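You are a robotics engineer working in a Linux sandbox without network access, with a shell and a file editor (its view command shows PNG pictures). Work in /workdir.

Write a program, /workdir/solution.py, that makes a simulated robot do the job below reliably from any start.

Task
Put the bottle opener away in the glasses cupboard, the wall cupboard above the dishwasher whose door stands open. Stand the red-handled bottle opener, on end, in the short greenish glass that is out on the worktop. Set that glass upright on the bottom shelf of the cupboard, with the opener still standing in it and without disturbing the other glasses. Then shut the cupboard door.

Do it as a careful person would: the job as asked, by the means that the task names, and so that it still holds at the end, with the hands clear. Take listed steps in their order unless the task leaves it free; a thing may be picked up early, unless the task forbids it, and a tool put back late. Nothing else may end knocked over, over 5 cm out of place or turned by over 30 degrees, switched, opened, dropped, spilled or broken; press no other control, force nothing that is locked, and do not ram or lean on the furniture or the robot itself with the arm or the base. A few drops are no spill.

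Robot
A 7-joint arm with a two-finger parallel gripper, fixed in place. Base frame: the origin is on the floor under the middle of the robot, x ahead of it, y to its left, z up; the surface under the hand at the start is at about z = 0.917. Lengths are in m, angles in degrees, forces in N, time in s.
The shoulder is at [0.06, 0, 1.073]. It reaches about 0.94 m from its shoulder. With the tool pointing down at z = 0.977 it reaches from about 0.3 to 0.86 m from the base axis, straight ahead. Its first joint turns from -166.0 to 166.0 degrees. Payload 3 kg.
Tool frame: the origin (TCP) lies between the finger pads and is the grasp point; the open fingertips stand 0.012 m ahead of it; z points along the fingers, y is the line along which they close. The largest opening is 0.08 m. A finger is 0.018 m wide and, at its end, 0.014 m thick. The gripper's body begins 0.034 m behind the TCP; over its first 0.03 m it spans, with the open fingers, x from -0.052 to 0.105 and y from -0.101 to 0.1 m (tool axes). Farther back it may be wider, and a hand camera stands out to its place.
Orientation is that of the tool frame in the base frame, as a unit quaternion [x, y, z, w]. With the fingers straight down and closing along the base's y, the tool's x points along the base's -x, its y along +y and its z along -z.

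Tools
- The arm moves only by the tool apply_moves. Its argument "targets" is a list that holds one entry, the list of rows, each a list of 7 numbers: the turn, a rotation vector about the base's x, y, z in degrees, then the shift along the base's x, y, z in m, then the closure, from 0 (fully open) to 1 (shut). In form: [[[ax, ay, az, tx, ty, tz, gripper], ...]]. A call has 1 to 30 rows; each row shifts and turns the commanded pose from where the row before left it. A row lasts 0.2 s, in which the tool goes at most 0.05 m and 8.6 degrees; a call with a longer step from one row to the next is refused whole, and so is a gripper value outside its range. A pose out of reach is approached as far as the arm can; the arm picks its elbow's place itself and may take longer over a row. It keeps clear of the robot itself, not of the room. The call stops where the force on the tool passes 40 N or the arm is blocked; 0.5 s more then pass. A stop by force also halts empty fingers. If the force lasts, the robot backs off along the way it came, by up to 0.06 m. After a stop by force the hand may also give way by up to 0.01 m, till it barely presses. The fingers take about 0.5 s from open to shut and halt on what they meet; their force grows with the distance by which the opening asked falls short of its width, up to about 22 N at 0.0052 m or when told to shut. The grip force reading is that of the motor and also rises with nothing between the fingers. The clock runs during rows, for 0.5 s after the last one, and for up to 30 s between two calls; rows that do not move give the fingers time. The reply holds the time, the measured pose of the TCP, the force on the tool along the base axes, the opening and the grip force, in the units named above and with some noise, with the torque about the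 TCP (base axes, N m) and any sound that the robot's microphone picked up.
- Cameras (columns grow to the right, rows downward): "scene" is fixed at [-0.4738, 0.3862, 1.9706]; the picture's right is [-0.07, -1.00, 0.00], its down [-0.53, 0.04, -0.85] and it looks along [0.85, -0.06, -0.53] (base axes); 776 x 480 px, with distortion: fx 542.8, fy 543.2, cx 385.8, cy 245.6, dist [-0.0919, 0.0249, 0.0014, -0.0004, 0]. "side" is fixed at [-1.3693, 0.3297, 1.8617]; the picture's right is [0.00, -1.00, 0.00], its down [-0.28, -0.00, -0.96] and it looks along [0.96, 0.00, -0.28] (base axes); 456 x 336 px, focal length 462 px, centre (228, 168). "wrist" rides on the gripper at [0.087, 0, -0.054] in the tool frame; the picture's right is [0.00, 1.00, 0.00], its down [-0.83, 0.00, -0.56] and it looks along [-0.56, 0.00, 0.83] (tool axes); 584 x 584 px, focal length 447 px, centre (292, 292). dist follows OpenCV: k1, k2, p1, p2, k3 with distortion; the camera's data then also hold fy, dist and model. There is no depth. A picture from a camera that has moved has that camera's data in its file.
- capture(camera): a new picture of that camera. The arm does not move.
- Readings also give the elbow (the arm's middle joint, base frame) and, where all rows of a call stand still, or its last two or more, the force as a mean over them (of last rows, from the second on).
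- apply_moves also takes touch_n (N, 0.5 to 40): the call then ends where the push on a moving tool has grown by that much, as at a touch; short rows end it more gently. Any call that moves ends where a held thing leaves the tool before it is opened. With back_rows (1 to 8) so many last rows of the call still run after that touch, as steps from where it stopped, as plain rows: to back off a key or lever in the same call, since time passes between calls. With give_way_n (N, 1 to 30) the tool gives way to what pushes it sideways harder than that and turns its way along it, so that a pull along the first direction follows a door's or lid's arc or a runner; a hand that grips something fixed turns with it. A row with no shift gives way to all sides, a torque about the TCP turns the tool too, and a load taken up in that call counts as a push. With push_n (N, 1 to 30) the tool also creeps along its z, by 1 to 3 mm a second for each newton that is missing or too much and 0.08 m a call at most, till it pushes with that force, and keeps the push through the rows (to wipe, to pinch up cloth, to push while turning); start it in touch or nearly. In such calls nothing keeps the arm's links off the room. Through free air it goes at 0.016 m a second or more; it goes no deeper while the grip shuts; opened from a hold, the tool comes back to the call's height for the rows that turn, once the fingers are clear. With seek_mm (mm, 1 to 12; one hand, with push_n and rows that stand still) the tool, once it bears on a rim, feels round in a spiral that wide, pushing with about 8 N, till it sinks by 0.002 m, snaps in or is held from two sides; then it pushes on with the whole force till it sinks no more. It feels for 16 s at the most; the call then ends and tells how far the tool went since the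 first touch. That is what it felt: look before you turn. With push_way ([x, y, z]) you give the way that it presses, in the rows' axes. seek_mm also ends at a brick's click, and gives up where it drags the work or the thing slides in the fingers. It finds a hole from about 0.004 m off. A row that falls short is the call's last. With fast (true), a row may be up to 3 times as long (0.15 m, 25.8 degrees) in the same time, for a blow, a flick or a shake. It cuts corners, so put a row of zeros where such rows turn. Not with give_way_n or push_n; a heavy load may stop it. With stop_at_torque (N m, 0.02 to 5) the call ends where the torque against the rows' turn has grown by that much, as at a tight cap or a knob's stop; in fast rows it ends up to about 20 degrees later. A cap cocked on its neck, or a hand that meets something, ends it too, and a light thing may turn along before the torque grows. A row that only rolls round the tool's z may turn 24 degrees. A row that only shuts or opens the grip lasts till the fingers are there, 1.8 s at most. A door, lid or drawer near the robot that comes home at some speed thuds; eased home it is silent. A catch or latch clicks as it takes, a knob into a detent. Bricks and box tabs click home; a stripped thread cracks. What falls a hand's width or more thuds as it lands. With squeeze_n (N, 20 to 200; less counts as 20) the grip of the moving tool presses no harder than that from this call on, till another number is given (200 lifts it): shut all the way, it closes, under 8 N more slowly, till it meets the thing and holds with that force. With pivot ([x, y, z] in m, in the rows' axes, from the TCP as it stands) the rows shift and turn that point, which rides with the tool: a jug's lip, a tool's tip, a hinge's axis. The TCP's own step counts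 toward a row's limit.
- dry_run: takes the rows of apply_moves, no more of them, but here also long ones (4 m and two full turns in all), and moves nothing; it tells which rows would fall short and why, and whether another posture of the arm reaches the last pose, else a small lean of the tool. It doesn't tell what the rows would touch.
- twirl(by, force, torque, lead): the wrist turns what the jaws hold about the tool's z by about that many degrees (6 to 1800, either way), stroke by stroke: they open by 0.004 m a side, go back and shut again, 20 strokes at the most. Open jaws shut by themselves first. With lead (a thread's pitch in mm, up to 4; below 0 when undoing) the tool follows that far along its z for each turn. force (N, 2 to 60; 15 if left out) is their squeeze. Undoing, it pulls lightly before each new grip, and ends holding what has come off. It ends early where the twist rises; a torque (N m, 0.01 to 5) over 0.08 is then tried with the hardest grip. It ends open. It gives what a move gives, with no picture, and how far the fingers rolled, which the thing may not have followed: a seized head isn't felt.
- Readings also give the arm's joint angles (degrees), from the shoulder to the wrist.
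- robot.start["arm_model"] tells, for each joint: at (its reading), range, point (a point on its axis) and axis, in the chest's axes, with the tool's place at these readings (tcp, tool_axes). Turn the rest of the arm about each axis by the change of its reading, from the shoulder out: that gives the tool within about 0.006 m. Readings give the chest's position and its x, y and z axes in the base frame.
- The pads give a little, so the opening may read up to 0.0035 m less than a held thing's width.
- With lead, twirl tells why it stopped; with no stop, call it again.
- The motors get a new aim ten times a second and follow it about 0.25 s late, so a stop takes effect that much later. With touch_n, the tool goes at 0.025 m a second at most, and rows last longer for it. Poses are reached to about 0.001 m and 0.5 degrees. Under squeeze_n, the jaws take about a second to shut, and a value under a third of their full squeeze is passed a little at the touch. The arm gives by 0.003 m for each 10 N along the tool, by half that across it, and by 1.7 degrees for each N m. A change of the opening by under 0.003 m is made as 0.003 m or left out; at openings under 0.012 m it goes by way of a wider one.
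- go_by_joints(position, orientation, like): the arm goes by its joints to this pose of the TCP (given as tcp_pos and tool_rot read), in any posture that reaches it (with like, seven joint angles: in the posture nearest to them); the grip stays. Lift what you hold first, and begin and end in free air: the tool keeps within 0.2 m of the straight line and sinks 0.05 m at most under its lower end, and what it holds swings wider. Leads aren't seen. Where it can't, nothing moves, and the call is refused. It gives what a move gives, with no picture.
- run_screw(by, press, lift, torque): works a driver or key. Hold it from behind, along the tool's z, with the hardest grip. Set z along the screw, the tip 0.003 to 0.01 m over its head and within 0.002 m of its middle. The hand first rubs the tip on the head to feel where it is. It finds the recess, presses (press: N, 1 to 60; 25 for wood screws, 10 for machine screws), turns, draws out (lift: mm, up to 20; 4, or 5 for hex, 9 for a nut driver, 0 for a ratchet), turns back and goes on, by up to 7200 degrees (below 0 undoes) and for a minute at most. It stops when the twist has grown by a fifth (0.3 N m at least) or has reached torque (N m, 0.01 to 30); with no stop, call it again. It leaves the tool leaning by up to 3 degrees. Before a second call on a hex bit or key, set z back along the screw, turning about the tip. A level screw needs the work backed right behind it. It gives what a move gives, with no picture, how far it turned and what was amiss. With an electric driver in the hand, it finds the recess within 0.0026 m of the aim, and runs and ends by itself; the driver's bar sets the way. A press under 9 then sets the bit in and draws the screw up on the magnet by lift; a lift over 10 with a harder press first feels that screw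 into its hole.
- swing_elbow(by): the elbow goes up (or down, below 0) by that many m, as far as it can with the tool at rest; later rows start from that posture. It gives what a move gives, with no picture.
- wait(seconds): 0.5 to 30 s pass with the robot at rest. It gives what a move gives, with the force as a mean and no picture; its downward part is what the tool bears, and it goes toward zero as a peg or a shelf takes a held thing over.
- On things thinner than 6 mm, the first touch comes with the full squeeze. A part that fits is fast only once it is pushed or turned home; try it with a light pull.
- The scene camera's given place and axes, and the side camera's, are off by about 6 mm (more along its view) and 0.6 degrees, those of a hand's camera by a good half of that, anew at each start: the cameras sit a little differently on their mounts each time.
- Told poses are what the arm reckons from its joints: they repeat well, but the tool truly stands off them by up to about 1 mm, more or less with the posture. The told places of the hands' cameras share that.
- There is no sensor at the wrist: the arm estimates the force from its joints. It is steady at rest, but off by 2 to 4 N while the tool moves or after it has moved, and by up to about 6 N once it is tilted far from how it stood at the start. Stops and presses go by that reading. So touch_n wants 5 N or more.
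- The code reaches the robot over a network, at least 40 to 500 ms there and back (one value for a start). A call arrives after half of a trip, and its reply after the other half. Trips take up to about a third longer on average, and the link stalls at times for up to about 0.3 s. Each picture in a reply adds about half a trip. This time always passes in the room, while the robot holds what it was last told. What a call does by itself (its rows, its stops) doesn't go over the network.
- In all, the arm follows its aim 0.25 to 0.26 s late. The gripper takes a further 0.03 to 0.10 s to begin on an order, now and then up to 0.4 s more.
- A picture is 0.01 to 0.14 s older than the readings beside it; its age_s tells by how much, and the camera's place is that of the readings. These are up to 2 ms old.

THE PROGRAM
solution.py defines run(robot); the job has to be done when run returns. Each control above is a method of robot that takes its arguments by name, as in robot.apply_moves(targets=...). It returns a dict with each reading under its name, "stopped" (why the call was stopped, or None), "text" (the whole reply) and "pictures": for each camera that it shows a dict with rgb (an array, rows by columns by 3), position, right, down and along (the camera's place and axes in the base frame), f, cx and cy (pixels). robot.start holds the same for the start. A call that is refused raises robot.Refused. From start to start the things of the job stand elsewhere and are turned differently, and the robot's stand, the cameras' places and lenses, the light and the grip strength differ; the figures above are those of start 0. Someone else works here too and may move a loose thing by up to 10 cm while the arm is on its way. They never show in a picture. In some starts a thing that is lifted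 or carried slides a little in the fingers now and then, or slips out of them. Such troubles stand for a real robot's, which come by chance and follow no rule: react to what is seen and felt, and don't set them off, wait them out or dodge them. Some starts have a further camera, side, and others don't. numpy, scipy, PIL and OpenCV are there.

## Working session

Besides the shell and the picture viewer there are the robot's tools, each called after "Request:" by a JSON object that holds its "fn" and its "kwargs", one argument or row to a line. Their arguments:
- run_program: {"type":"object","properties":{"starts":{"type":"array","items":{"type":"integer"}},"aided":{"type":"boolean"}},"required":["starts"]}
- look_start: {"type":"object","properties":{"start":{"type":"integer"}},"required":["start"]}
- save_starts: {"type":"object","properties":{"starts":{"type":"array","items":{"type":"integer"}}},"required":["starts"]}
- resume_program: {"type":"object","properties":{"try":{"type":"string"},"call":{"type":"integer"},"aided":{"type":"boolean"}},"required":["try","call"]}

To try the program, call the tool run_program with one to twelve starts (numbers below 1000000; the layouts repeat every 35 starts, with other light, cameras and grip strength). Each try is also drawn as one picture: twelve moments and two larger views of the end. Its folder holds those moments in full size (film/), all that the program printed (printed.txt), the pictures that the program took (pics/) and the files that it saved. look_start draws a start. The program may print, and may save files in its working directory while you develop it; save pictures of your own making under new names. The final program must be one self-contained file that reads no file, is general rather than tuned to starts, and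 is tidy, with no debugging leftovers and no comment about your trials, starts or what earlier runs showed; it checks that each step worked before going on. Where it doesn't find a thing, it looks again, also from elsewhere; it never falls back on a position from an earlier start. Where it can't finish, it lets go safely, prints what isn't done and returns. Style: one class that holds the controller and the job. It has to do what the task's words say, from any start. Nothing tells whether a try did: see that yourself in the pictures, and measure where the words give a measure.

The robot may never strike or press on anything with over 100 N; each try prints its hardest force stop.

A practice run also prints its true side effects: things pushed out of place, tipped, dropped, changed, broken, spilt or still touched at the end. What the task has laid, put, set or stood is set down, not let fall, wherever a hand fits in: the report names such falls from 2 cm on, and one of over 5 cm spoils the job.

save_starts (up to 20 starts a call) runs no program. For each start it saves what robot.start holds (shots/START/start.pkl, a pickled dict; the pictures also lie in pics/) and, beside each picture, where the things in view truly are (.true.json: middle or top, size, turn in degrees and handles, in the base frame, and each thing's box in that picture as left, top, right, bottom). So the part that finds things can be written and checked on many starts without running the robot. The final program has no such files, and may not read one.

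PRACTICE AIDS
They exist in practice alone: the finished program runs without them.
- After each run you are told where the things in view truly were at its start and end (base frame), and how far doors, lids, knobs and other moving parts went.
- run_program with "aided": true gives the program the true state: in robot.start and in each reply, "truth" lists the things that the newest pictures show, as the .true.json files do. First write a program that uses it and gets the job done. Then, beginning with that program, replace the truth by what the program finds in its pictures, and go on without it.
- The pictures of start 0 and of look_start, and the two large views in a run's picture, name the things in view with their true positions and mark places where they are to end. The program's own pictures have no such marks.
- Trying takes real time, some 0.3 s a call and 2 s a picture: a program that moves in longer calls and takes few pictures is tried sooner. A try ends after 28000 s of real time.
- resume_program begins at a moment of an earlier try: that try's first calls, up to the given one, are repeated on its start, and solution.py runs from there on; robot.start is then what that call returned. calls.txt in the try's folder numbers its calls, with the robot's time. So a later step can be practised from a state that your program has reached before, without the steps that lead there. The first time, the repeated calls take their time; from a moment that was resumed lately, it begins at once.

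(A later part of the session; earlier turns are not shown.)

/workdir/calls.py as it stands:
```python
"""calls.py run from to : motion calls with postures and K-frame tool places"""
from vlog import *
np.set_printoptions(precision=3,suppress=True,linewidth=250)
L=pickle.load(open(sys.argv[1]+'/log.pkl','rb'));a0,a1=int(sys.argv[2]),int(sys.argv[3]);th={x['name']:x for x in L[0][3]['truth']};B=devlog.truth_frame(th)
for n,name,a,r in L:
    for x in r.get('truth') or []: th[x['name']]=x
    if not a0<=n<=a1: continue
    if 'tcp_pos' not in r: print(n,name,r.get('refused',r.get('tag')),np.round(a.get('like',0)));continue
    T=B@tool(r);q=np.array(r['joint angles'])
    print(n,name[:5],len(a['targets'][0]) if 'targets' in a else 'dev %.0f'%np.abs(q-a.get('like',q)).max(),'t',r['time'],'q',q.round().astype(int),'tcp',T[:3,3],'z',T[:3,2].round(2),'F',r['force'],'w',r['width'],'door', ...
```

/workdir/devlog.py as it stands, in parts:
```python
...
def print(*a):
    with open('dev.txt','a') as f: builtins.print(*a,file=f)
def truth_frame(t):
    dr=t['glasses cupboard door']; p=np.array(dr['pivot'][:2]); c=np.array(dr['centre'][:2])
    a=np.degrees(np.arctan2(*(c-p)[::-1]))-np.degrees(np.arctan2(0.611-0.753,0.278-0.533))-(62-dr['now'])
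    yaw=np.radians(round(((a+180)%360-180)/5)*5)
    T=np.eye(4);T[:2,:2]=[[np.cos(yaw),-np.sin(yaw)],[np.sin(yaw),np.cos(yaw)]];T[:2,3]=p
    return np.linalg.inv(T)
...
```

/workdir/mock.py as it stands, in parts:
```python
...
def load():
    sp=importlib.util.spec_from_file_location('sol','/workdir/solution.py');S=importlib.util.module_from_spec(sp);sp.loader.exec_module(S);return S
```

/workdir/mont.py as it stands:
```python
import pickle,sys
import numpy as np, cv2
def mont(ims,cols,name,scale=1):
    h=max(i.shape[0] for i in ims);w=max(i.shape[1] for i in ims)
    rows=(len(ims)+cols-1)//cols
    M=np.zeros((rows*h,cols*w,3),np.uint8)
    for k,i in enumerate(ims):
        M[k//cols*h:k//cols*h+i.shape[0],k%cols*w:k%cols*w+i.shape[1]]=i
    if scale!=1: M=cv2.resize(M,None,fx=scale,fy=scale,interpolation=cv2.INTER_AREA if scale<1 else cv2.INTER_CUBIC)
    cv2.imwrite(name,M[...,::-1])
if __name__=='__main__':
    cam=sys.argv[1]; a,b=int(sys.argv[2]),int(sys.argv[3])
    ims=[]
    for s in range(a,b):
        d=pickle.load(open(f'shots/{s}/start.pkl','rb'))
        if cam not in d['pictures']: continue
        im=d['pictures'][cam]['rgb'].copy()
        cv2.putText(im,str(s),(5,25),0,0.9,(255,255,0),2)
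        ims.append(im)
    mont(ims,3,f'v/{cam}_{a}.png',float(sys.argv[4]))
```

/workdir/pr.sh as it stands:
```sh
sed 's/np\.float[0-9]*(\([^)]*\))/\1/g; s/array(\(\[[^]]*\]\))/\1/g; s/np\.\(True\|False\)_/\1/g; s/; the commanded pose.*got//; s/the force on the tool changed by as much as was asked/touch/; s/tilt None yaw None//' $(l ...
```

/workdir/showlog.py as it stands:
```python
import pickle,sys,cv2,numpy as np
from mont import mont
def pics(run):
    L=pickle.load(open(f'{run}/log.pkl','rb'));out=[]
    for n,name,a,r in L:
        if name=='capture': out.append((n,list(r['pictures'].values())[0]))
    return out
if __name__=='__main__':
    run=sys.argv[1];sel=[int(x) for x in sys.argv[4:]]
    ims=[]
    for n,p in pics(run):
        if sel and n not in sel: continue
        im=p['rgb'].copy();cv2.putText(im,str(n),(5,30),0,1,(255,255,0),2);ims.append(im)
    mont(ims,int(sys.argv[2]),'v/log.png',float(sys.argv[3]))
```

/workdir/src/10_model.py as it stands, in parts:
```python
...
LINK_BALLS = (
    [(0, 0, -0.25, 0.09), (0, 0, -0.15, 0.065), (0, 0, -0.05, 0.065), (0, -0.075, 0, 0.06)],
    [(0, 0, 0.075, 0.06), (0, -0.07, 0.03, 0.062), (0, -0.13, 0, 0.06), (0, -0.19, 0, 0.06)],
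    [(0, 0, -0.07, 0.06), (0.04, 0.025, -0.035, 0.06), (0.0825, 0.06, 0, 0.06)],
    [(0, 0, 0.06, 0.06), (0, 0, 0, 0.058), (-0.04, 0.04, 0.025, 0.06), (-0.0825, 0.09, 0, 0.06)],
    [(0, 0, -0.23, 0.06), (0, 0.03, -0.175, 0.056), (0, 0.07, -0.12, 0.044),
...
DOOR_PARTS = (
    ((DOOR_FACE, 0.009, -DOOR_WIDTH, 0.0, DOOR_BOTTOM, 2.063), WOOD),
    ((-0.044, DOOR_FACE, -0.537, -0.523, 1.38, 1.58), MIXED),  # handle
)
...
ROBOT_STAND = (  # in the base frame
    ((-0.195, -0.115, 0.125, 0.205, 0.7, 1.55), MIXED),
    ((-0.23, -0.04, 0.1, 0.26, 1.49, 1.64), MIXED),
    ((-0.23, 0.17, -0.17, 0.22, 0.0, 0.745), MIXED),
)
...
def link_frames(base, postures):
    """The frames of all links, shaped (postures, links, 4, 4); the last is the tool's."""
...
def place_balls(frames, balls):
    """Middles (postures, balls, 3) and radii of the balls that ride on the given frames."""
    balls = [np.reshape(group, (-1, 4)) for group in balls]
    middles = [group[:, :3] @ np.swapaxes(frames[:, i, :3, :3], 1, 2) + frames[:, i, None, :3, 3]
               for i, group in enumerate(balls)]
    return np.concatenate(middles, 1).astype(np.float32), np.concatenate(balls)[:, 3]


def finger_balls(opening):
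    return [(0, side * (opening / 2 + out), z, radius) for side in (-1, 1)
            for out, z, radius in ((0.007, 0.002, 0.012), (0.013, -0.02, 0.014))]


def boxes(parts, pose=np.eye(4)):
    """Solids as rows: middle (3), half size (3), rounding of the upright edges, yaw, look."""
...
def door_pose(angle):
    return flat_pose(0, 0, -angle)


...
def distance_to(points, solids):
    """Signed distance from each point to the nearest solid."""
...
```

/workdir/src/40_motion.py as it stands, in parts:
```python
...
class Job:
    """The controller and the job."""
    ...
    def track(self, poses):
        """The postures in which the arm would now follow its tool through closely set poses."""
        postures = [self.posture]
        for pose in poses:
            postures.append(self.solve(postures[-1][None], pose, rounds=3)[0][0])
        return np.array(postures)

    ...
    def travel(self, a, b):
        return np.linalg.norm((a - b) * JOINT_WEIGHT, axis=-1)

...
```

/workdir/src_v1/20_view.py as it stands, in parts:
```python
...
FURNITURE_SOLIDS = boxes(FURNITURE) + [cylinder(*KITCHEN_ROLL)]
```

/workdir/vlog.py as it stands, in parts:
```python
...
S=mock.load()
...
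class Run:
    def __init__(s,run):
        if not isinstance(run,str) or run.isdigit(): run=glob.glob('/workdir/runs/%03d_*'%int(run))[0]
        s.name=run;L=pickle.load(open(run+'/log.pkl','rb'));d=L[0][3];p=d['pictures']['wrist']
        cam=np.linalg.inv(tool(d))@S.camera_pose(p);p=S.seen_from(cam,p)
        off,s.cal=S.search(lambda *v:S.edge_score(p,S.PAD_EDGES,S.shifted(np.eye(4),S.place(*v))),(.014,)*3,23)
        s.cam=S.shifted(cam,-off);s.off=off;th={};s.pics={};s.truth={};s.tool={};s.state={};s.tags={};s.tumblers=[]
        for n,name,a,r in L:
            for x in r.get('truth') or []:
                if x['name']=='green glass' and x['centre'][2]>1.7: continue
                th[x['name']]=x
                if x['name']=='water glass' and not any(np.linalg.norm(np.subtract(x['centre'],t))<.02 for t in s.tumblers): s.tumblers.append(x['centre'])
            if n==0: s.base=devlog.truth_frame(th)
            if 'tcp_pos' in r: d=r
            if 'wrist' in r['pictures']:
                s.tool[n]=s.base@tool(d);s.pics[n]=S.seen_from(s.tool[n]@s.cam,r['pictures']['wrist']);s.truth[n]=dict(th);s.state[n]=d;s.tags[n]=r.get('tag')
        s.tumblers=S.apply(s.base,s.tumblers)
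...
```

```bash
cd /workdir; cat vlog.py; cat > near.py <<'E'
"""near.py run from to : nearest model pairs (link, ball, solid) along each motion call, with the true frame"""
from vlog import *
import importlib.util,sys
G={};exec(''.join(open('src/'+f).read() for f in('10_model.py','20_view.py','30_fine.py')),G)
globals().update({k:v for k,v in G.items() if not k.startswith('__')})
np.set_printoptions(precision=3,suppress=True,linewidth=250)
L=pickle.load(open(sys.argv[1]+'/log.pkl','rb'));a0,a1=int(sys.argv[2]),int(sys.argv[3]);th={x['name']:x for x in L[0][3]['truth']};B=devlog.truth_frame(th)
print('base',B[:2,3],np.degrees(np.arctan2(B[1,0],B[0,0])))
prev=np.array(L[0][3]['joint angles'],float)
for n,name,a,r in L:
    door=th['glasses cupboard door']['now']
    for x in r.get('truth') or []: th[x['name']]=x
    if 'tcp_pos' not in r: continue
    q=np.array(r['joint angles'],float)
    if a0<=n<=a1:
        qs=np.linspace(prev,q,12)
        balls=LINK_BALLS[:-1]+(LINK_BALLS[-1]+finger_balls(r['width']),)
        link=np.repeat(np.arange(7),[len(g) for g in balls]);idx=np.concatenate([np.arange(len(g)) for g in balls])
        m,rad=place_balls(link_frames(B,qs),balls)
        sol={'door':boxes(DOOR_PARTS,door_pose(door))[:1],'handle':boxes(DOOR_PARTS,door_pose(door))[1:],**{f'f{i}':[s] for i,s in enumerate(FURNITURE_SOLIDS)},**{f'stand{i}':[s] for i,s in enumerate(boxes(ROBOT_STAND,B))}}
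        res=[]
        for k,s in sol.items():
            d=distance_to(m,s)-rad;d[:,link==0]=9
            t,b=np.unravel_index(d.argmin(),d.shape);res.append((round(float(d[t,b]),3),k,f'L{link[b]+1}.{idx[b]}',f't{t}',m[t,b].round(3).tolist(),'end %.3f'%d[-1].min()))
        res.sort()
        print(n,name[:5],q.round().astype(int),'door',door,th['glasses cupboard door']['now'],(r['stopped'] or '')[:50]);
        for x in res[:2]: print('      ',*x[:4],np.array(x[4]),x[5])
    prev=q
E
export OMP_NUM_THREADS=1 OPENBLAS_NUM_THREADS=1; python3 near.py runs/013_start3 66 81;  bash pr.sh runs/013_start3 200 | head -30
```

```text
"""pictures of a logged run, in the true kitchen frame with calibrated mount"""
import sys;sys.path.insert(0,'/workdir')
import mock,numpy as np,pickle,devlog,cv2,glob
from scipy.spatial.transform import Rotation
from mont import mont
np.set_printoptions(precision=4,suppress=True,linewidth=200)
S=mock.load()
def tool(d):
    T=S.shifted(np.eye(4),d['tcp_pos']);T[:3,:3]=Rotation.from_quat(d['tool_rot']).as_matrix();return T
class Run:
    def __init__(s,run):
        if not isinstance(run,str) or run.isdigit(): run=glob.glob('/workdir/runs/%03d_*'%int(run))[0]
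        s.name=run;L=pickle.load(open(run+'/log.pkl','rb'));d=L[0][3];p=d['pictures']['wrist']
        cam=np.linalg.inv(tool(d))@S.camera_pose(p);p=S.seen_from(cam,p)
        off,s.cal=S.search(lambda *v:S.edge_score(p,S.PAD_EDGES,S.shifted(np.eye(4),S.place(*v))),(.014,)*3,23)
        s.cam=S.shifted(cam,-off);s.off=off;th={};s.pics={};s.truth={};s.tool={};s.state={};s.tags={};s.tumblers=[]
        for n,name,a,r in L:
            for x in r.get('truth') or []:
                if x['name']=='green glass' and x['centre'][2]>1.7: continue
                th[x['name']]=x
                if x['name']=='water glass' and not any(np.linalg.norm(np.subtract(x['centre'],t))<.02 for t in s.tumblers): s.tumblers.append(x['centre'])
            if n==0: s.base=devlog.truth_frame(th)
            if 'tcp_pos' in r: d=r
            if 'wrist' in r['pictures']:
                s.tool[n]=s.base@tool(d);s.pics[n]=S.seen_from(s.tool[n]@s.cam,r['pictures']['wrist']);s.truth[n]=dict(th);s.state[n]=d;s.tags[n]=r.get('tag')
        s.tumblers=S.apply(s.base,s.tumblers)
    def glass(s,n): return S.apply(s.base,s.truth[n]['green glass']['centre'])
    def opener(s,n):
        t=s.truth[n]['bottle opener'];c=S.apply(s.base,t['centre']);h=S.apply(s.base,t['handles'][0]);w=S.unit(c-h);return c-w*.048,w
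    def tagged(s,t): return [n for n in s.pics if s.tags[n]==t]
def draw(pic,points,im=None,col=(0,255,0)):
    im=pic['rgb'].copy() if im is None else im
    for u in S.project(pic,np.reshape(points,(-1,3))): cv2.circle(im,tuple(int(v) for v in np.round(u)),1,col,-1)
    return im
def edge_points(E,pose=np.eye(4)): return S.apply(pose,np.vstack([np.linspace(a,b,20) for a,b,_,_ in E]))
base [-0.783 -0.503] 0.0
66 apply [ -45   -3   51   95  -39   23 -135] door 62.0 62.0 
       0.082 f15 L7.25 t0 [-0.041 -0.417  1.442] end 0.083
       0.086 f16 L7.24 t0 [-0.069 -0.419  1.55 ] end 0.086
67 go_by [ -60  -10   68  101  -46   61 -105] door 62.0 62.0 
       0.03 f14 L7.7 t10 [-0.067 -0.377  1.36 ] end 0.030
       0.056 door L5.1 t11 [-0.462 -0.383  1.421] end 0.056
68 go_by [-62  -8  72 103 -49  69 -98] door 62.0 62.0 
       0.028 f14 L7.7 t7 [-0.068 -0.409  1.323] end 0.029
       0.056 door L5.1 t0 [-0.462 -0.383  1.421] end 0.071
69 go_by [-65   3  92 118 -68  97 -66] door 62.0 62.0 
       0.029 f14 L7.7 t0 [-0.068 -0.422  1.309] end 0.135
       0.048 door L5.1 t11 [-0.461 -0.373  1.342] end 0.048
70 apply [-56 -12  81 124 -62  90 -61] door 62.0 67.4 stopped in row 4: the arm was blocked; the command
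       -0.005 door L5.1 t11 [-0.498 -0.325  1.321] end -0.005
       0.046 handle L5.1 t11 [-0.498 -0.325  1.321] end 0.046
71 apply [-56 -12  81 124 -62  90 -61] door 67.4 70.8 
       0.047 door L5.1 t0 [-0.498 -0.325  1.321] end 0.047
       0.084 handle L5.1 t0 [-0.498 -0.325  1.321] end 0.084
72 apply [-56 -12  81 124 -62  90 -61] door 70.8 70.8 
       0.08 door L5.1 t0 [-0.498 -0.325  1.321] end 0.080
       0.103 stand1 L3.2 t0 [-0.71  -0.36   1.373] end 0.103
73 go_by [-31  -9  60 130 -72  98 -48] door 70.8 70.8 
       0.08 door L5.1 t0 [-0.498 -0.325  1.321] end 0.093
       0.087 stand1 L3.2 t11 [-0.722 -0.385  1.384] end 0.087
74 go_by [-10  -7  42 137 -80 106 -34] door 70.8 70.8 
       0.083 stand1 L3.2 t11 [-0.722 -0.402  1.389] end 0.083
       0.093 door L5.1 t0 [-0.516 -0.342  1.314] end 0.105
75 go_by [ 16 -12  36 137 -78 101 -27] door 70.8 70.8 
       0.05 stand1 L3.2 t11 [-0.785 -0.419  1.388] end 0.050
       0.058 door L6.0 t11 [-0.496 -0.188  1.237] end 0.058
76 go_by [ 42  -7  28 122 -71  97 -23] door 70.8 70.8 
       0.023 door L7.24 t11 [-0.453 -0.164  1.304] end 0.023
       0.044 handle L6.0 t9 [-0.564 -0.107  1.298] end 0.049
77 go_by [ 49  -6  22 119 -72 100 -19] door 70.8 70.8 
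       0.007 door L7.24 t11 [-0.464 -0.163  1.32 ] end 0.007
       0.047 handle L6.0 t11 [-0.59  -0.084  1.328] end 0.047
78 go_by [ 58  -5  15 117 -74 104 -11] door 70.8 70.9 the force on the tool passed its limit at 40 N (th
       0.001 door L7.24 t11 [-0.474 -0.164  1.326] end 0.001
       0.039 handle L7.24 t11 [-0.474 -0.164  1.326] end 0.039
79 apply [ 57  -5  15 117 -73 104 -11] door 70.9 70.9 
       0.001 door L7.24 t0 [-0.474 -0.164  1.326] end 0.001
       0.039 handle L7.24 t0 [-0.474 -0.164  1.326] end 0.040
80 apply [ 57  -5  15 117 -73 104 -11] door 70.9 70.9 
       0.001 door L7.24 t0 [-0.473 -0.164  1.326] end 0.001
       0.04 handle L7.24 t0 [-0.473 -0.164  1.326] end 0.040
81 go_by [ 67  -4   7 119 -84 111 -10] door 70.9 71.8 the force on the tool passed its limit at 57 N (th
       0.001 door L7.24 t11 [-0.482 -0.161  1.326] end 0.001
       0.036 handle L7.24 t11 [-0.482 -0.161  1.326] end 0.036
    0 search ([-0.0017, -0.002 ,  0.0078], 3.707529)
    0 fit_kitchen ([-0.79, -0.49, -0.75, 61.5 ], 0.4251862384578522)
< 0 find_kitchen_roughly ('err at shelf', [-6.4,  2.1], 'yaw', -0.75, 'door', 61.5)
    5 search ([-0.0035,  0.0046, -1.3846], 2.9964113)
  call 7 go_by_joints t 22.8 stopped None dev 0.8 F [-8.8, -0.2, 7.9] w 0.08 []
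  call 8 go_by_joints t 24.6 stopped None dev 0.5 F [-8.6, -0.8, 7.4] w 0.08 []
< 9 find_door (61.75, 62.0)
    12 find_rims [(0.72, 0.212, -0.194), (0.59, 0.213, -0.295), (0.32, 0.085, -0.184), (0.21, 0.211, -0.094), (0.14, 0.145, -0.292), (0.12, 0.068, -0.25), (0.12, 0.147, -0.215)]
< 12 survey ('err at shelf', [-2.8, -1.4], 'yaw', 0.63, 'door', 61.75)
    18 find_rims ([0.19, 0.17, 0.17], [-0.049, -0.334,  0.99 ], [ -13.7, -195.7,    0. ])
    20 find_rims ([0.84, 0.2, 0.18], [-0.036, -0.137,  0.99 ], [-0.7,  1.3,  0. ])
    20 find_standing_opener (0.0, None, -140)
> 20 pick_opener t 43.6
    21 find_lying_opener (0.0, None, None)
    24 find_lying_opener (0.0, None, None)
    26 find_lying_opener (0.93, [2.3, 1.2, 1. ], 3.1)
    30 find_lying_opener (0.94, [0. , 0.2, 1. ], 1.8)
   held 35 bottle opener [1.4 1.  6. ] 18.2 w 0.0221
> 36 stand_opener t 76.0
< 36 plan_carry ('az', -10.0, 'spot', [ 0.083, -0.448,  1.418], -10.0, 'pitch', 14.0)
   held 38 bottle opener [ 1.7 -0.1  4.6] 20.7 w 0.0221
    41 find_held_opener [0.93, 'was', [ 1.6, -0. ,  4.8], 20.0, 'now', [-0.6,  0. ,  7.8], 20.5, 'true', [2.3, 1.3, 6.1], 18.1]
    42 find_rims ([0.8, 0.18, 0.16], [-0.036, -0.139,  0.99 ], [-0.7, -0.7,  0. ])
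   held 43 bottle opener [2.9 1.  5.9] 18.1 w 0.0221
  call 45 apply_moves t 101.2 stopped stopped in row 28: touch dev 0.0 F [-1.3, -0.7, 5.3] w 0.0221 []
< 45 set_down (True, [-0.4,  0.8, -1.5])
   truth 46 bottle opener [0.767, 0.37, 0.981] tilt 56 yaw -169.0 
    48 find_rims ([0.71, 0.17, 0.16], [-0.035, -0.139,  0.99 ], [ 0.3, -0.7,  0. ])
    48 find_standing_opener (0.89, 15.0, 10)
> 48 shelve_glass t 106.8
```

View /workdir/runs/013_start3/film.png

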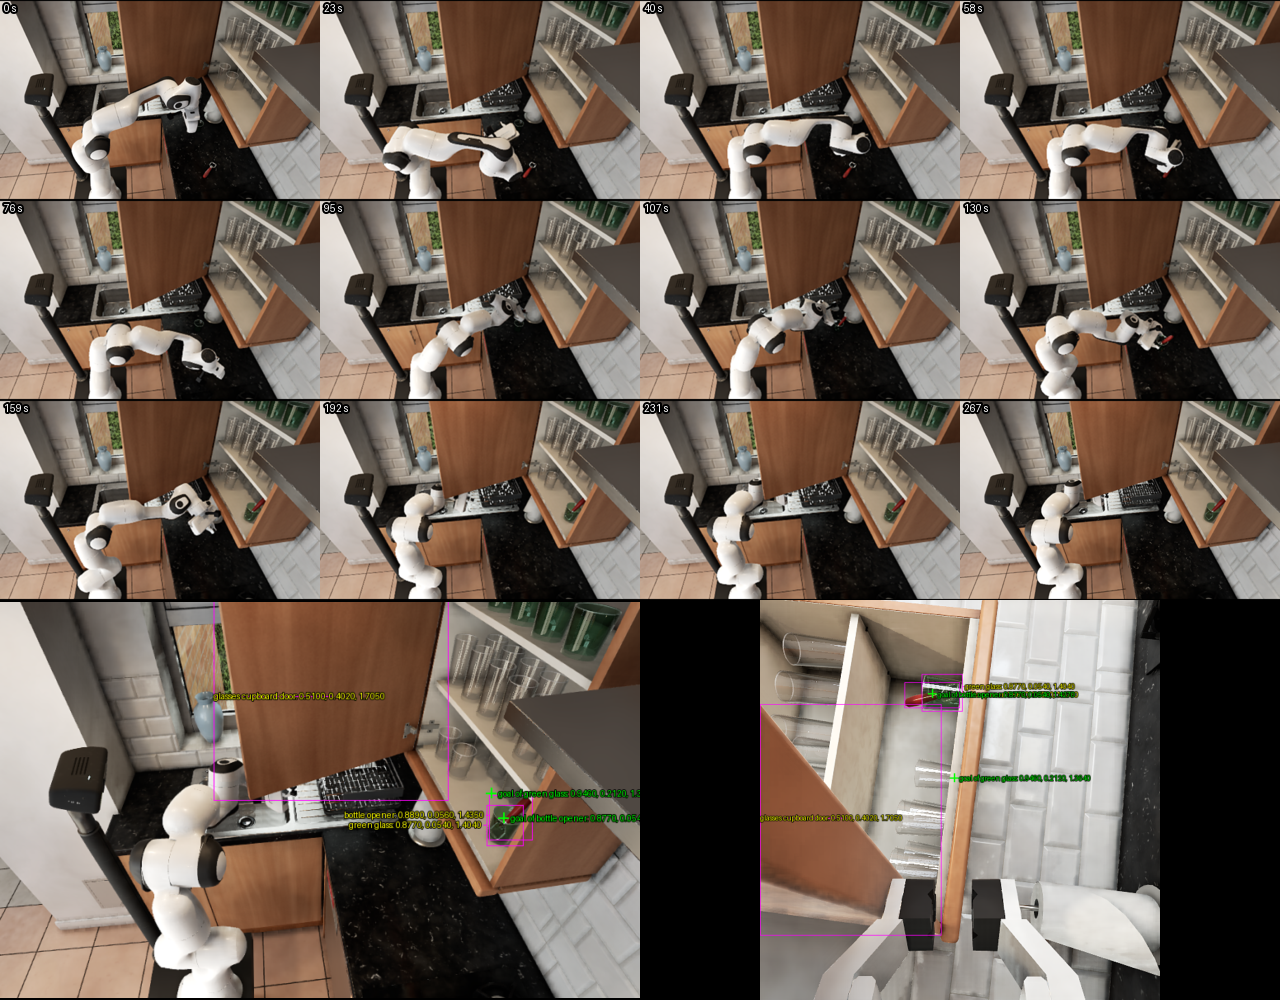

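```bash
cd /workdir; export OMP_NUM_THREADS=1 OPENBLAS_NUM_THREADS=1; cat mock.py | head -80; cat > t_track.py <<'E'
"""how well track() foretells the posture after apply_moves, over all logged runs"""
from vlog import *
import glob
np.set_printoptions(precision=1,suppress=True,linewidth=250)
out=[]
for run in sorted(glob.glob('runs/01[2-9]_*')):
    L=pickle.load(open(run+'/log.pkl','rb'))
    class R: start=L[0][3]
    job=S.Job(R);prev=L[0][3]
    for n,name,a,r in L:
        if 'tcp_pos' not in r: continue
        if name=='apply_moves':
            rows=np.array(a['targets'][0]);job.state=prev
            if np.abs(rows[:,:6]).max()>0:
                T=job.tool;poses=[]
                for row in rows:
                    T=T.copy();T[:3,:3]=Rotation.from_rotvec(np.radians(row[:3])).as_matrix()@T[:3,:3];T[:3,3]+=row[3:6];poses.append(T)
                Q=job.track(poses);q=np.array(r['joint angles'])
                k=len(Q)-1 if not r['stopped'] else np.argmin(job.travel(Q,q))
                e=np.linalg.norm(S.link_frames(np.eye(4),Q[k])[0,3,:3,3]-S.link_frames(np.eye(4),q)[0,3,:3,3])
                out.append((job.travel(Q[k],q),e*1000,run,n,len(rows),Q[0].round(),Q[k].round(),q.round(),(r['stopped'] or '')[:40]))
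        prev=r
out.sort(key=lambda x:-x[1]);print(len(out),np.percentile([x[1] for x in out],[50,80,90,95,99]))
for x in out[:25]: print('%.1f deg %.0f mm'%x[:2],*x[2:])
E
python3 t_track.py
```

```text
"""kinematic stand-in for planning tests"""
import pickle,numpy as np,importlib.util,sys
from scipy.spatial.transform import Rotation
import truth
class Mock:
    class Refused(Exception): pass
    def __init__(s,S,start):
        s.S=S;s.start=pickle.load(open(f'/workdir/shots/{start}/start.pkl','rb'))
        t=truth.things(start);s.things=t;s.start['truth']=list(t.values())
        s.q=np.array(s.start['joint angles'],float);s.w=0.08;s.hist=[];s.calls=0
        s.k=S.Job(s);s.k.limits=np.array(s.start['arm_model']['range'],float);s.floor=0
    def reply(s,stopped=None):
        T=s.S.link_frames(np.eye(4),s.q)[0,-1];s.calls+=1
        return {'stopped':stopped,'text':'','time':0,'tcp_pos':T[:3,3].tolist(),'tool_rot':Rotation.from_matrix(T[:3,:3]).as_quat().tolist(),'force':[0,0,0],'width':s.w,'joint angles':s.q.tolist(),'finger_force':0}
    def go_by_joints(s,position,orientation,like):
        for q in np.linspace(s.q,like,6)[1:]: s.hist.append(q)
        s.q=np.array(like);return s.reply()
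    def apply_moves(s,targets,touch_n=None,**k):
        T=s.S.link_frames(np.eye(4),s.q)[0,-1];rows=targets[0]
        if touch_n and touch_n>0:
            step=np.linalg.norm(rows[0][3:6]);rows=rows[:max(1,len(rows)-int(0.010/step))] if len(rows)*step>0.025 else rows
        for r in rows:
            T=T.copy();T[:3,:3]=Rotation.from_rotvec(np.radians(r[:3])).as_matrix()@T[:3,:3];T[:3,3]+=r[3:6]
            q,ok=s.k.solve(s.q[None],T[None]);s.q=q[0];s.hist.append(s.q);s.w=max(0.08*(1-r[6]),s.floor)
            if not ok[0]: print('   MOCK row falls short',s.q.round(),[f.function for f in __import__('inspect').stack()[2:7]]);break
        return s.reply('touch' if touch_n and len(rows)<len(targets[0]) else None)
    def capture(s,camera): return {'pictures':{camera:s.start['pictures'][camera]}}
def load():
    sp=importlib.util.spec_from_file_location('sol','/workdir/solution.py');S=importlib.util.module_from_spec(sp);sp.loader.exec_module(S);return S
571 [0.9 1.8 2.8 3.5 5.9]
23.0 deg 81 mm runs/013_start3 70 8 [-65.   3.  92. 118. -68.  97. -66.] [-65.   3.  92. 118. -68.  97. -66.] [-56. -12.  81. 124. -62.  90. -61.] stopped in row 4: the arm was blocked; t
2.7 deg 9 mm runs/013_start4 25 11 [   2.   59.    6.   49.   -8.   70. -140.] [   3.   60.    7.   36.   -8.   83. -142.] [   2.   58.    7.   38.   -8.   82. -142.] 
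4.1 deg 8 mm runs/012_start1 5 12 [  2.   0.   1. 101. -38.  77. -64.] [  5. -30.  -3. 114.  -4.  72. -54.] [  8. -30.  -5. 115.  -5.  72. -52.] 
1.9 deg 8 mm runs/013_start12 51 25 [  62.  -10.  -43.  151. -120.   52.  -38.] [  68.  -59.  -30.  128.  -81.   59. -122.] [  69.  -60.  -30.  129.  -82.   60. -122.] 
4.3 deg 7 mm runs/012_start26 88 28 [ 89.  -9.   4. 114. -86. 138. -30.] [ 80. -25. -10. 124. -84. 133.   0.] [ 83. -25. -12. 124. -86. 134.   0.] 
6.6 deg 6 mm runs/013_start15 81 28 [  75.    7.  -18.  109. -102.  133.  -25.] [ 69. -13. -25. 126. -99. 143. -16.] [  74.  -13.  -30.  126. -100.  144.  -16.] 
5.2 deg 6 mm runs/013_start4 104 6 [  2.   8.   9.  98. -39.  80. -51.] [  1.  23.  12.  87. -25.  75. -54.] [  5.  23.   8.  86. -24.  75. -55.] 
1.6 deg 6 mm runs/012_start6 11 18 [   6.  -35.  -37.  135.  -71.   60. -107.] [  4. -56. -25. 133. -39.  64. -58.] [  3. -56. -24. 134. -38.  63. -59.] 
8.1 deg 5 mm runs/013_start4 81 6 [  9.   5.   5. 112. -63.  73. -60.] [ 14.  11.   7. 114. -86.  81. -56.] [  8.  11.  13. 113. -86.  82. -57.] 
4.4 deg 5 mm runs/013_start5 82 28 [ 47.   2.  19. 101. -87. 140. -20.] [ 39. -18.   7. 123. -82. 143. -17.] [ 42. -18.   4. 122. -82. 144. -17.] 
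8.9 deg 5 mm runs/013_start3 27 12 [  4.   7. -11. 104.  48.  69.  62.] [  4.  10. -10. 108.  41.  59.  19.] [ -2.  10.  -3. 108.  40.  59.  20.] 
1.7 deg 5 mm runs/013_start4 147 28 [ -24.   24.   33.  115. -103.   66.  -50.] [-22.  16.  36. 120. -85.  79. -49.] [-23.  17.  37. 119. -86.  79. -49.] stopped in row 5: the held thing left th
1.3 deg 5 mm runs/013_start14 7 12 [ 10. -42.  -7. 124.  -2.  78. -36.] [ 14. -70. -11. 132.  35.  76. -13.] [ 15. -70. -11. 132.  34.  76. -12.] 
1.6 deg 5 mm runs/013_start15 6 12 [  6. -14.  -4. 117. -39.  77. -60.] [  9. -41.  -8. 123.  -1.  78. -39.] [ 10. -41.  -9. 124.  -2.  78. -38.] 
6.5 deg 5 mm runs/013_start15 23 11 [  -5.    6.  -31.  126.   23.   62. -133.] [  -5.   10.  -30.  127.   27.   57. -137.] [ -10.   10.  -26.  128.   26.   57. -136.] 
1.4 deg 4 mm runs/013_start11 85 5 [  21.  -20.  -46.  113. -114.   41. -163.] [  17.  -31.  -37.  124. -115.   49. -167.] [  16.  -31.  -37.  124. -115.   48. -166.] 
1.1 deg 4 mm runs/012_start26 74 24 [  78.    1.  -48.  141. -107.   51.  -39.] [  77.  -55.  -40.  123.  -79.   48. -131.] [  78.  -56.  -40.  123.  -80.   48. -131.] 
2.7 deg 4 mm runs/013_start8 62 28 [  30.   -6.   11.  119.  -90.  140. -148.] [  22.  -23.   -9.  131.  -99.  104. -117.] [  20.  -23.   -7.  131.  -99.  103. -117.] 
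1.8 deg 4 mm runs/012_start6 72 28 [  22.   -3.  -24.  114.  -91.  142. -163.] [  14.  -34.  -35.  134. -113.  111. -122.] [  12.  -34.  -34.  134. -112.  110. -122.] 
4.4 deg 4 mm runs/013_start13 52 8 [ 36.   7.  18. 112. -70.  55. -76.] [ 31.  17.  14.  99. -72.  48. -83.] [ 28.  18.  17.  99. -73.  49. -83.] 
5.0 deg 4 mm runs/013_start10 36 8 [ -7.   7.   3. 116. -86.  65. -60.] [-14.  15.  -3. 106. -90.  54. -64.] [-18.  15.   1. 106. -91.  55. -63.] 
2.2 deg 4 mm runs/013_start10 51 28 [ -67.   31.   55.  117. -121.   61.  -54.] [ -60.  -28.   32.  112.  -46.   48. -112.] [ -58.  -27.   31.  111.  -47.   50. -112.] 
3.7 deg 4 mm runs/013_start13 43 11 [  19.   16.   13.  111.    9.   70. -147.] [  19.   19.   13.  113.    9.   65. -148.] [  22.   19.   10.  113.   10.   65. -149.] 
2.0 deg 4 mm runs/013_start8 63 30 [  20.  -23.   -7.  131.  -99.  103. -117.] [  22.  -26.  -27.  122.  -95.   65. -113.] [  20.  -26.  -26.  122.  -94.   64. -112.] 
1.3 deg 4 mm runs/013_start15 83 30 [  63.  -33.  -40.  133. -116.  122.   -7.] [  56.  -28.  -51.  128. -127.  100.  -38.] [  57.  -28.  -51.  128. -128.  101.  -38.] 
```

```bash
cd /workdir; export OMP_NUM_THREADS=1 OPENBLAS_NUM_THREADS=1; grep -n "door\|stopped [a-zA-Z]* [a-z]" runs/013_start11/dev.txt | grep -v touch | cut -c1-200; grep -n "door" runs/013_start2/dev.txt | cut -c1-200
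```

```text
3:< 0 find_kitchen_roughly ('err at shelf', array([-10. ,  -7.2]), 'yaw', np.float64(-0.75), 'door', np.float64(63.5))
5:  call 7 go_by_joints t 16.8 stopped None dev 23.8 F [2.4, -1.7, 0.3] w 0.08 []
6:< 8 find_door (np.float64(96.0), 62.0)
8:< 11 survey ('err at shelf', array([-4.3,  0.2]), 'yaw', np.float64(-1.0), 'door', np.float64(96.0))
13:   truth 19 glasses cupboard door [0.675, 0.116, 1.705] tilt None yaw None 82.5
14:   truth 20 glasses cupboard door [0.705, 0.152, 1.705] tilt None yaw None 91.8
21:  call 38 apply_moves t 76.1 stopped stopped in row 27: the force on the tool changed by as much as was asked; the commanded pose now lies on the row's line, as far along as the tool got dev 0.0 F 
34:  call 55 apply_moves t 113.7 stopped stopped in row 10: the force on the tool changed by as much as was asked; the commanded pose now lies on the row's line, as far along as the tool got dev 0.0 F
39:> 59 push_door t 120.3
40:   truth 69 glasses cupboard door [0.661, 0.097, 1.705] tilt None yaw None 77.8
41:   truth 70 glasses cupboard door [0.622, -0.005, 1.705] tilt None yaw None 56.4
42:   truth 71 glasses cupboard door [0.624, -0.115, 1.705] tilt None yaw None 34.6
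43:   truth 72 glasses cupboard door [0.664, -0.213, 1.705] tilt None yaw None 13.6
44:  call 73 apply_moves t 169.5 stopped None dev 0.0 F [-4.4, 3.3, -1.4] w 0.0 ['heard: click']
45:   truth 73 glasses cupboard door [0.707, -0.267, 1.705] tilt None yaw None -0.0
46:< 76 find_door (np.float64(2.5), -0.0)
47:> 76 push_door t 173.3
48:  call 82 apply_moves t 184.2 stopped stopped in row 4: the force on the tool changed by as much as was asked; the commanded pose now lies on the row's line, as far along as the tool got dev 0.0 F 
49:  call 83 apply_moves t 185.6 stopped stopped in row 4: the force on the tool changed by as much as was asked; the commanded pose now lies on the row's line, as far along as the tool got dev 0.0 F 
50:  call 84 apply_moves t 187.1 stopped stopped in row 5: the force on the tool passed its limit at 45 N (the readings are from after the stop); the commanded pose is now the measured one dev 0.0 F [
51:< 87 find_door (np.float64(0.5), -0.0)
3:< 0 find_kitchen_roughly ('err at shelf', array([ 3.9, -9.5]), 'yaw', np.float64(-0.25), 'door', np.float64(62.25))
5:< 9 find_door (np.float64(60.75), 62.0)
7:< 12 survey ('err at shelf', array([-4.7,  2. ]), 'yaw', np.float64(-0.19), 'door', np.float64(60.75))
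53:> 92 push_door t 198.8
56:   truth 98 glasses cupboard door [0.359, 0.419, 1.705] tilt None yaw None 37.9
57:   truth 99 glasses cupboard door [0.471, 0.368, 1.705] tilt None yaw None 13.5
59:   truth 100 glasses cupboard door [0.539, 0.362, 1.705] tilt None yaw None -0.0
60:< 103 find_door (np.float64(-0.25), -0.0)
```

```bash
cd /workdir; export OMP_NUM_THREADS=1 OPENBLAS_NUM_THREADS=1; python3 - <<'E'
from vlog import *
np.set_printoptions(precision=3,suppress=True,linewidth=250)
L=pickle.load(open('runs/013_start3/log.pkl','rb'))
class R: start=L[0][3]
job=S.Job(R)
for n in (67,68,69,70):
    e=[x for x in L if x[0]==n][0];print(n,e[1],e[2].get('like'))
job.state=[x for x in L if x[0]==69][0][3];rows=np.array(e[2]['targets'][0]);print(rows)
T=job.tool;poses=[]
for row in rows:
    T=T.copy();T[:3,:3]=Rotation.from_rotvec(np.radians(row[:3])).as_matrix()@T[:3,:3];T[:3,3]+=row[3:6];poses.append(T)
Q=job.track(poses);print(Q.round(1));print(e[3]['text']);print(job.state['text'])
print(np.array(poses)[:,:3,3])
E
```

```text
67 go_by_joints [-62.74456830116594, -11.622236491562152, 70.78266632550296, 100.65839396793959, -44.80236581805695, 60.88414767310964, -105.6366953389396]
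68 go_by_joints [-65.75729910892426, -9.618001711020975, 73.86472791368554, 103.16924662558111, -47.24109945805773, 67.49721594699312, -98.93690696221854]
69 go_by_joints [-67.0856880518084, 1.4584578947571867, 93.34616802065563, 117.52435057905942, -66.55384972321056, 95.34623408682424, -66.7265045054568]
70 apply_moves None
[[-3.629 -2.957 -0.691 -0.015  0.007 -0.004  1.   ]
 [-3.562 -3.623 -0.273 -0.014  0.007 -0.001  1.   ]
 [-3.496 -4.249  0.238 -0.014  0.007  0.002  1.   ]
 [-3.363 -4.845  0.744 -0.014  0.007  0.004  1.   ]
 [-1.586 -2.703  0.62  -0.007  0.004  0.003  1.   ]
 [-1.586 -2.703  0.62  -0.007  0.004  0.003  1.   ]
 [-1.467 -2.964  0.861 -0.007  0.004  0.004  1.   ]
 [-1.467 -2.964  0.861 -0.007  0.004  0.004  1.   ]]
[[-65.3   3.2  92.4 117.5 -67.8  96.7 -66.3]
 [-67.8   3.7  97.2 120.  -70.  100.3 -61.4]
 [-68.6   5.2 100.8 122.4 -72.8 104.7 -56.2]
 [-69.3   6.7 104.3 124.8 -75.7 109.1 -51. ]
 [-69.9   8.2 107.7 127.2 -78.5 113.5 -45.8]
 [-70.2   9.1 109.5 128.4 -80.  115.8 -43.2]
 [-70.5   9.6 111.  129.6 -81.3 118.  -40.7]
 [-70.8  10.5 112.8 130.9 -82.8 120.3 -38. ]
 [-71.   11.1 114.3 132.  -84.1 122.4 -35.5]]
time: 164.0
tcp_pos: [0.5533, 0.0465, 1.1686]
tool_rot: [0.61, -0.478, 0.475, 0.416]
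force: [-0.3, -3.6, 1.8]
ft_torque: [0.24, -0.15, 0.18]
width: 0.0
finger_force: 18.2
joint angles: [-55.6, -11.9, 81.0, 123.6, -62.5, 90.2, -61.4]
elbow: [0.098, 0.089, 1.3848]
joints allow a turn about the tool's z of: [240.0, -150.0]
the forearm leant on something, up to 14 N
chest position: [0.0001, -0.0001, 1.0729]
chest axes: [[1.0, 0.0, 0.0], [0.0, 1.0, 0.0], [0.0, 0.0, 1.0]]
stops so far: 1
stopped in row 4: the arm was blocked; the commanded pose is now the measured one
time: 162.4
tcp_pos: [0.5808, 0.0346, 1.1731]
tool_rot: [0.662, -0.478, 0.415, 0.403]
force: [0.4, -2.6, -0.5]
ft_torque: [0.22, 0.02, 0.19]
width: 0.0
finger_force: 17.5
joint angles: [-65.3, 3.2, 92.4, 117.5, -67.8, 96.7, -66.3]
elbow: [0.141, 0.021, 1.389]
chest position: [0.0002, -0.0001, 1.0729]
chest axes: [[1.0, 0.0001, -0.0001], [-0.0001, 1.0, 0.0], [0.0001, 0.0, 1.0]]
[[0.566 0.042 1.169]
 [0.552 0.048 1.168]
 [0.538 0.055 1.17 ]
 [0.524 0.062 1.175]
 [0.517 0.066 1.178]
 [0.51  0.07  1.181]
 [0.503 0.074 1.185]
 [0.496 0.078 1.19 ]]
```

```bash
cd /workdir; export OMP_NUM_THREADS=1 OPENBLAS_NUM_THREADS=1; python3 calls.py runs/013_start11 0 22 | cut -c1-200; python3 showlog.py runs/013_start11 3 0.8 8 76 87
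```

```text
0 start dev 0 t 0.0 q [-20  -6  -4  90   0  95 -25] tcp [-0.159 -0.383  1.306] z [ 0.  0. -1.] F [0.0, 0.0, 0.0] w 0.08 door 62.0  
1 apply 12 t 7.8 q [-24 -18  -7  76 -14  89 -32] tcp [-0.194 -0.52   1.552] z [ 0.56 -0.08 -0.82] F [-2.3, 0.0, -0.7] w 0.08 door 62.0  
2 capture look_at/survey 0
3 go_by dev 2 t 9.9 q [-19 -16  -4  96 -26  77 -53] tcp [-0.128 -0.452  1.401] z [ 0.48 -0.25 -0.84] F [-0.8, -0.1, 0.9] w 0.08 door 62.0  
4 go_by dev 3 t 11.4 q [-14 -13  -1 116 -38  66 -74] tcp [-0.126 -0.381  1.234] z [ 0.47 -0.38 -0.8 ] F [-0.7, -1.0, 1.4] w 0.08 door 62.0  
5 capture look_at/survey 0
6 go_by dev 0 t 14.8 q [ -4 -35 -13 118  -1  79 -52] tcp [-0.268 -0.393  1.329] z [ 0.2   0.24 -0.95] F [-0.6, -3.0, -0.6] w 0.08 door 62.0  
7 go_by dev 24 t 16.8 q [-19 -49 -18 118  49 105 -41] tcp [-0.433 -0.428  1.457] z [-0.24  0.84 -0.49] F [2.4, -1.7, 0.3] w 0.08 door 62.0  
8 capture look_at/find_door/survey 0
9 go_by dev 1 t 19.7 q [-20 -31 -16 103  41  77  14] tcp [-0.239 -0.421  1.502] z [ 0.28  0.8  -0.53] F [-0.7, -1.0, 0.1] w 0.08 door 62.0  
10 go_by dev 0 t 21.8 q [-19 -14 -15  88  32  49  70] tcp [-0.083 -0.425  1.557] z [ 0.71  0.57 -0.42] F [-2.9, -0.3, -0.5] w 0.08 door 62.0  
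11 capture look_at/survey 0
12 go_by dev 3 t 24.5 q [-18 -16 -16 104  33  55  66] tcp [-0.088 -0.406  1.394] z [ 0.47  0.6  -0.64] F [-0.5, -3.3, 0.8] w 0.08 door 62.0  
13 go_by dev 1 t 25.8 q [-13 -18 -21 125  33  61  64] tcp [-0.152 -0.392  1.204] z [ 0.12  0.61 -0.79] F [0.6, -1.1, 0.8] w 0.08 door 62.0  
14 apply 6 t 27.8 q [-16 -12 -22 123  35  56  75] tcp [-0.108 -0.426  1.176] z [ 0.2   0.57 -0.8 ] F [-2.6, 0.2, 0.6] w 0.08 door 62.0  
15 capture look_at/look_round/find_glass 0
16 capture look_round/find_opener/pick_opener 0
17 go_by dev 8 t 32.1 q [ -7  -2 -18 115  34  66  31] tcp [-0.146 -0.284  1.138] z [-0.11  0.52 -0.85] F [0.0, -1.8, 1.3] w 0.08 door 62.0  
18 go_by dev 3 t 33.9 q [-11   8   0 106  35  77 -13] tcp [-0.224 -0.162  1.095] z [-0.42  0.39 -0.82] F [0.9, -1.6, 0.2] w 0.08 door 62.0  
19 go_by dev 1 t 35.7 q [-12  18  13  98  34  88 -57] tcp [-0.326 -0.072  1.066] z [-0.67  0.2  -0.72] F [2.4, -0.8, 1.3] w 0.08 door 82.5  
20 go_by dev 1 t 37.4 q [-15  26   7  88  29  87 -87] tcp [-0.206 -0.115  1.04 ] z [-0.56  0.23 -0.79] F [3.1, -1.2, 1.2] w 0.08 door 91.8  
21 go_by dev 1 t 39.0 q [ -17   34    0   78   23   86 -118] tcp [-0.101 -0.18   1.011] z [-0.44  0.21 -0.87] F [1.8, 0.7, 1.3] w 0.08 door 91.8  
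22 go_by dev 3 t 41.1 q [ -26   45   -7   61   10   88 -172] tcp [ 0.039 -0.356  0.991] z [-0.25  0.03 -0.97] F [0.9, 1.5, 0.0] w 0.08 door 91.8  
```

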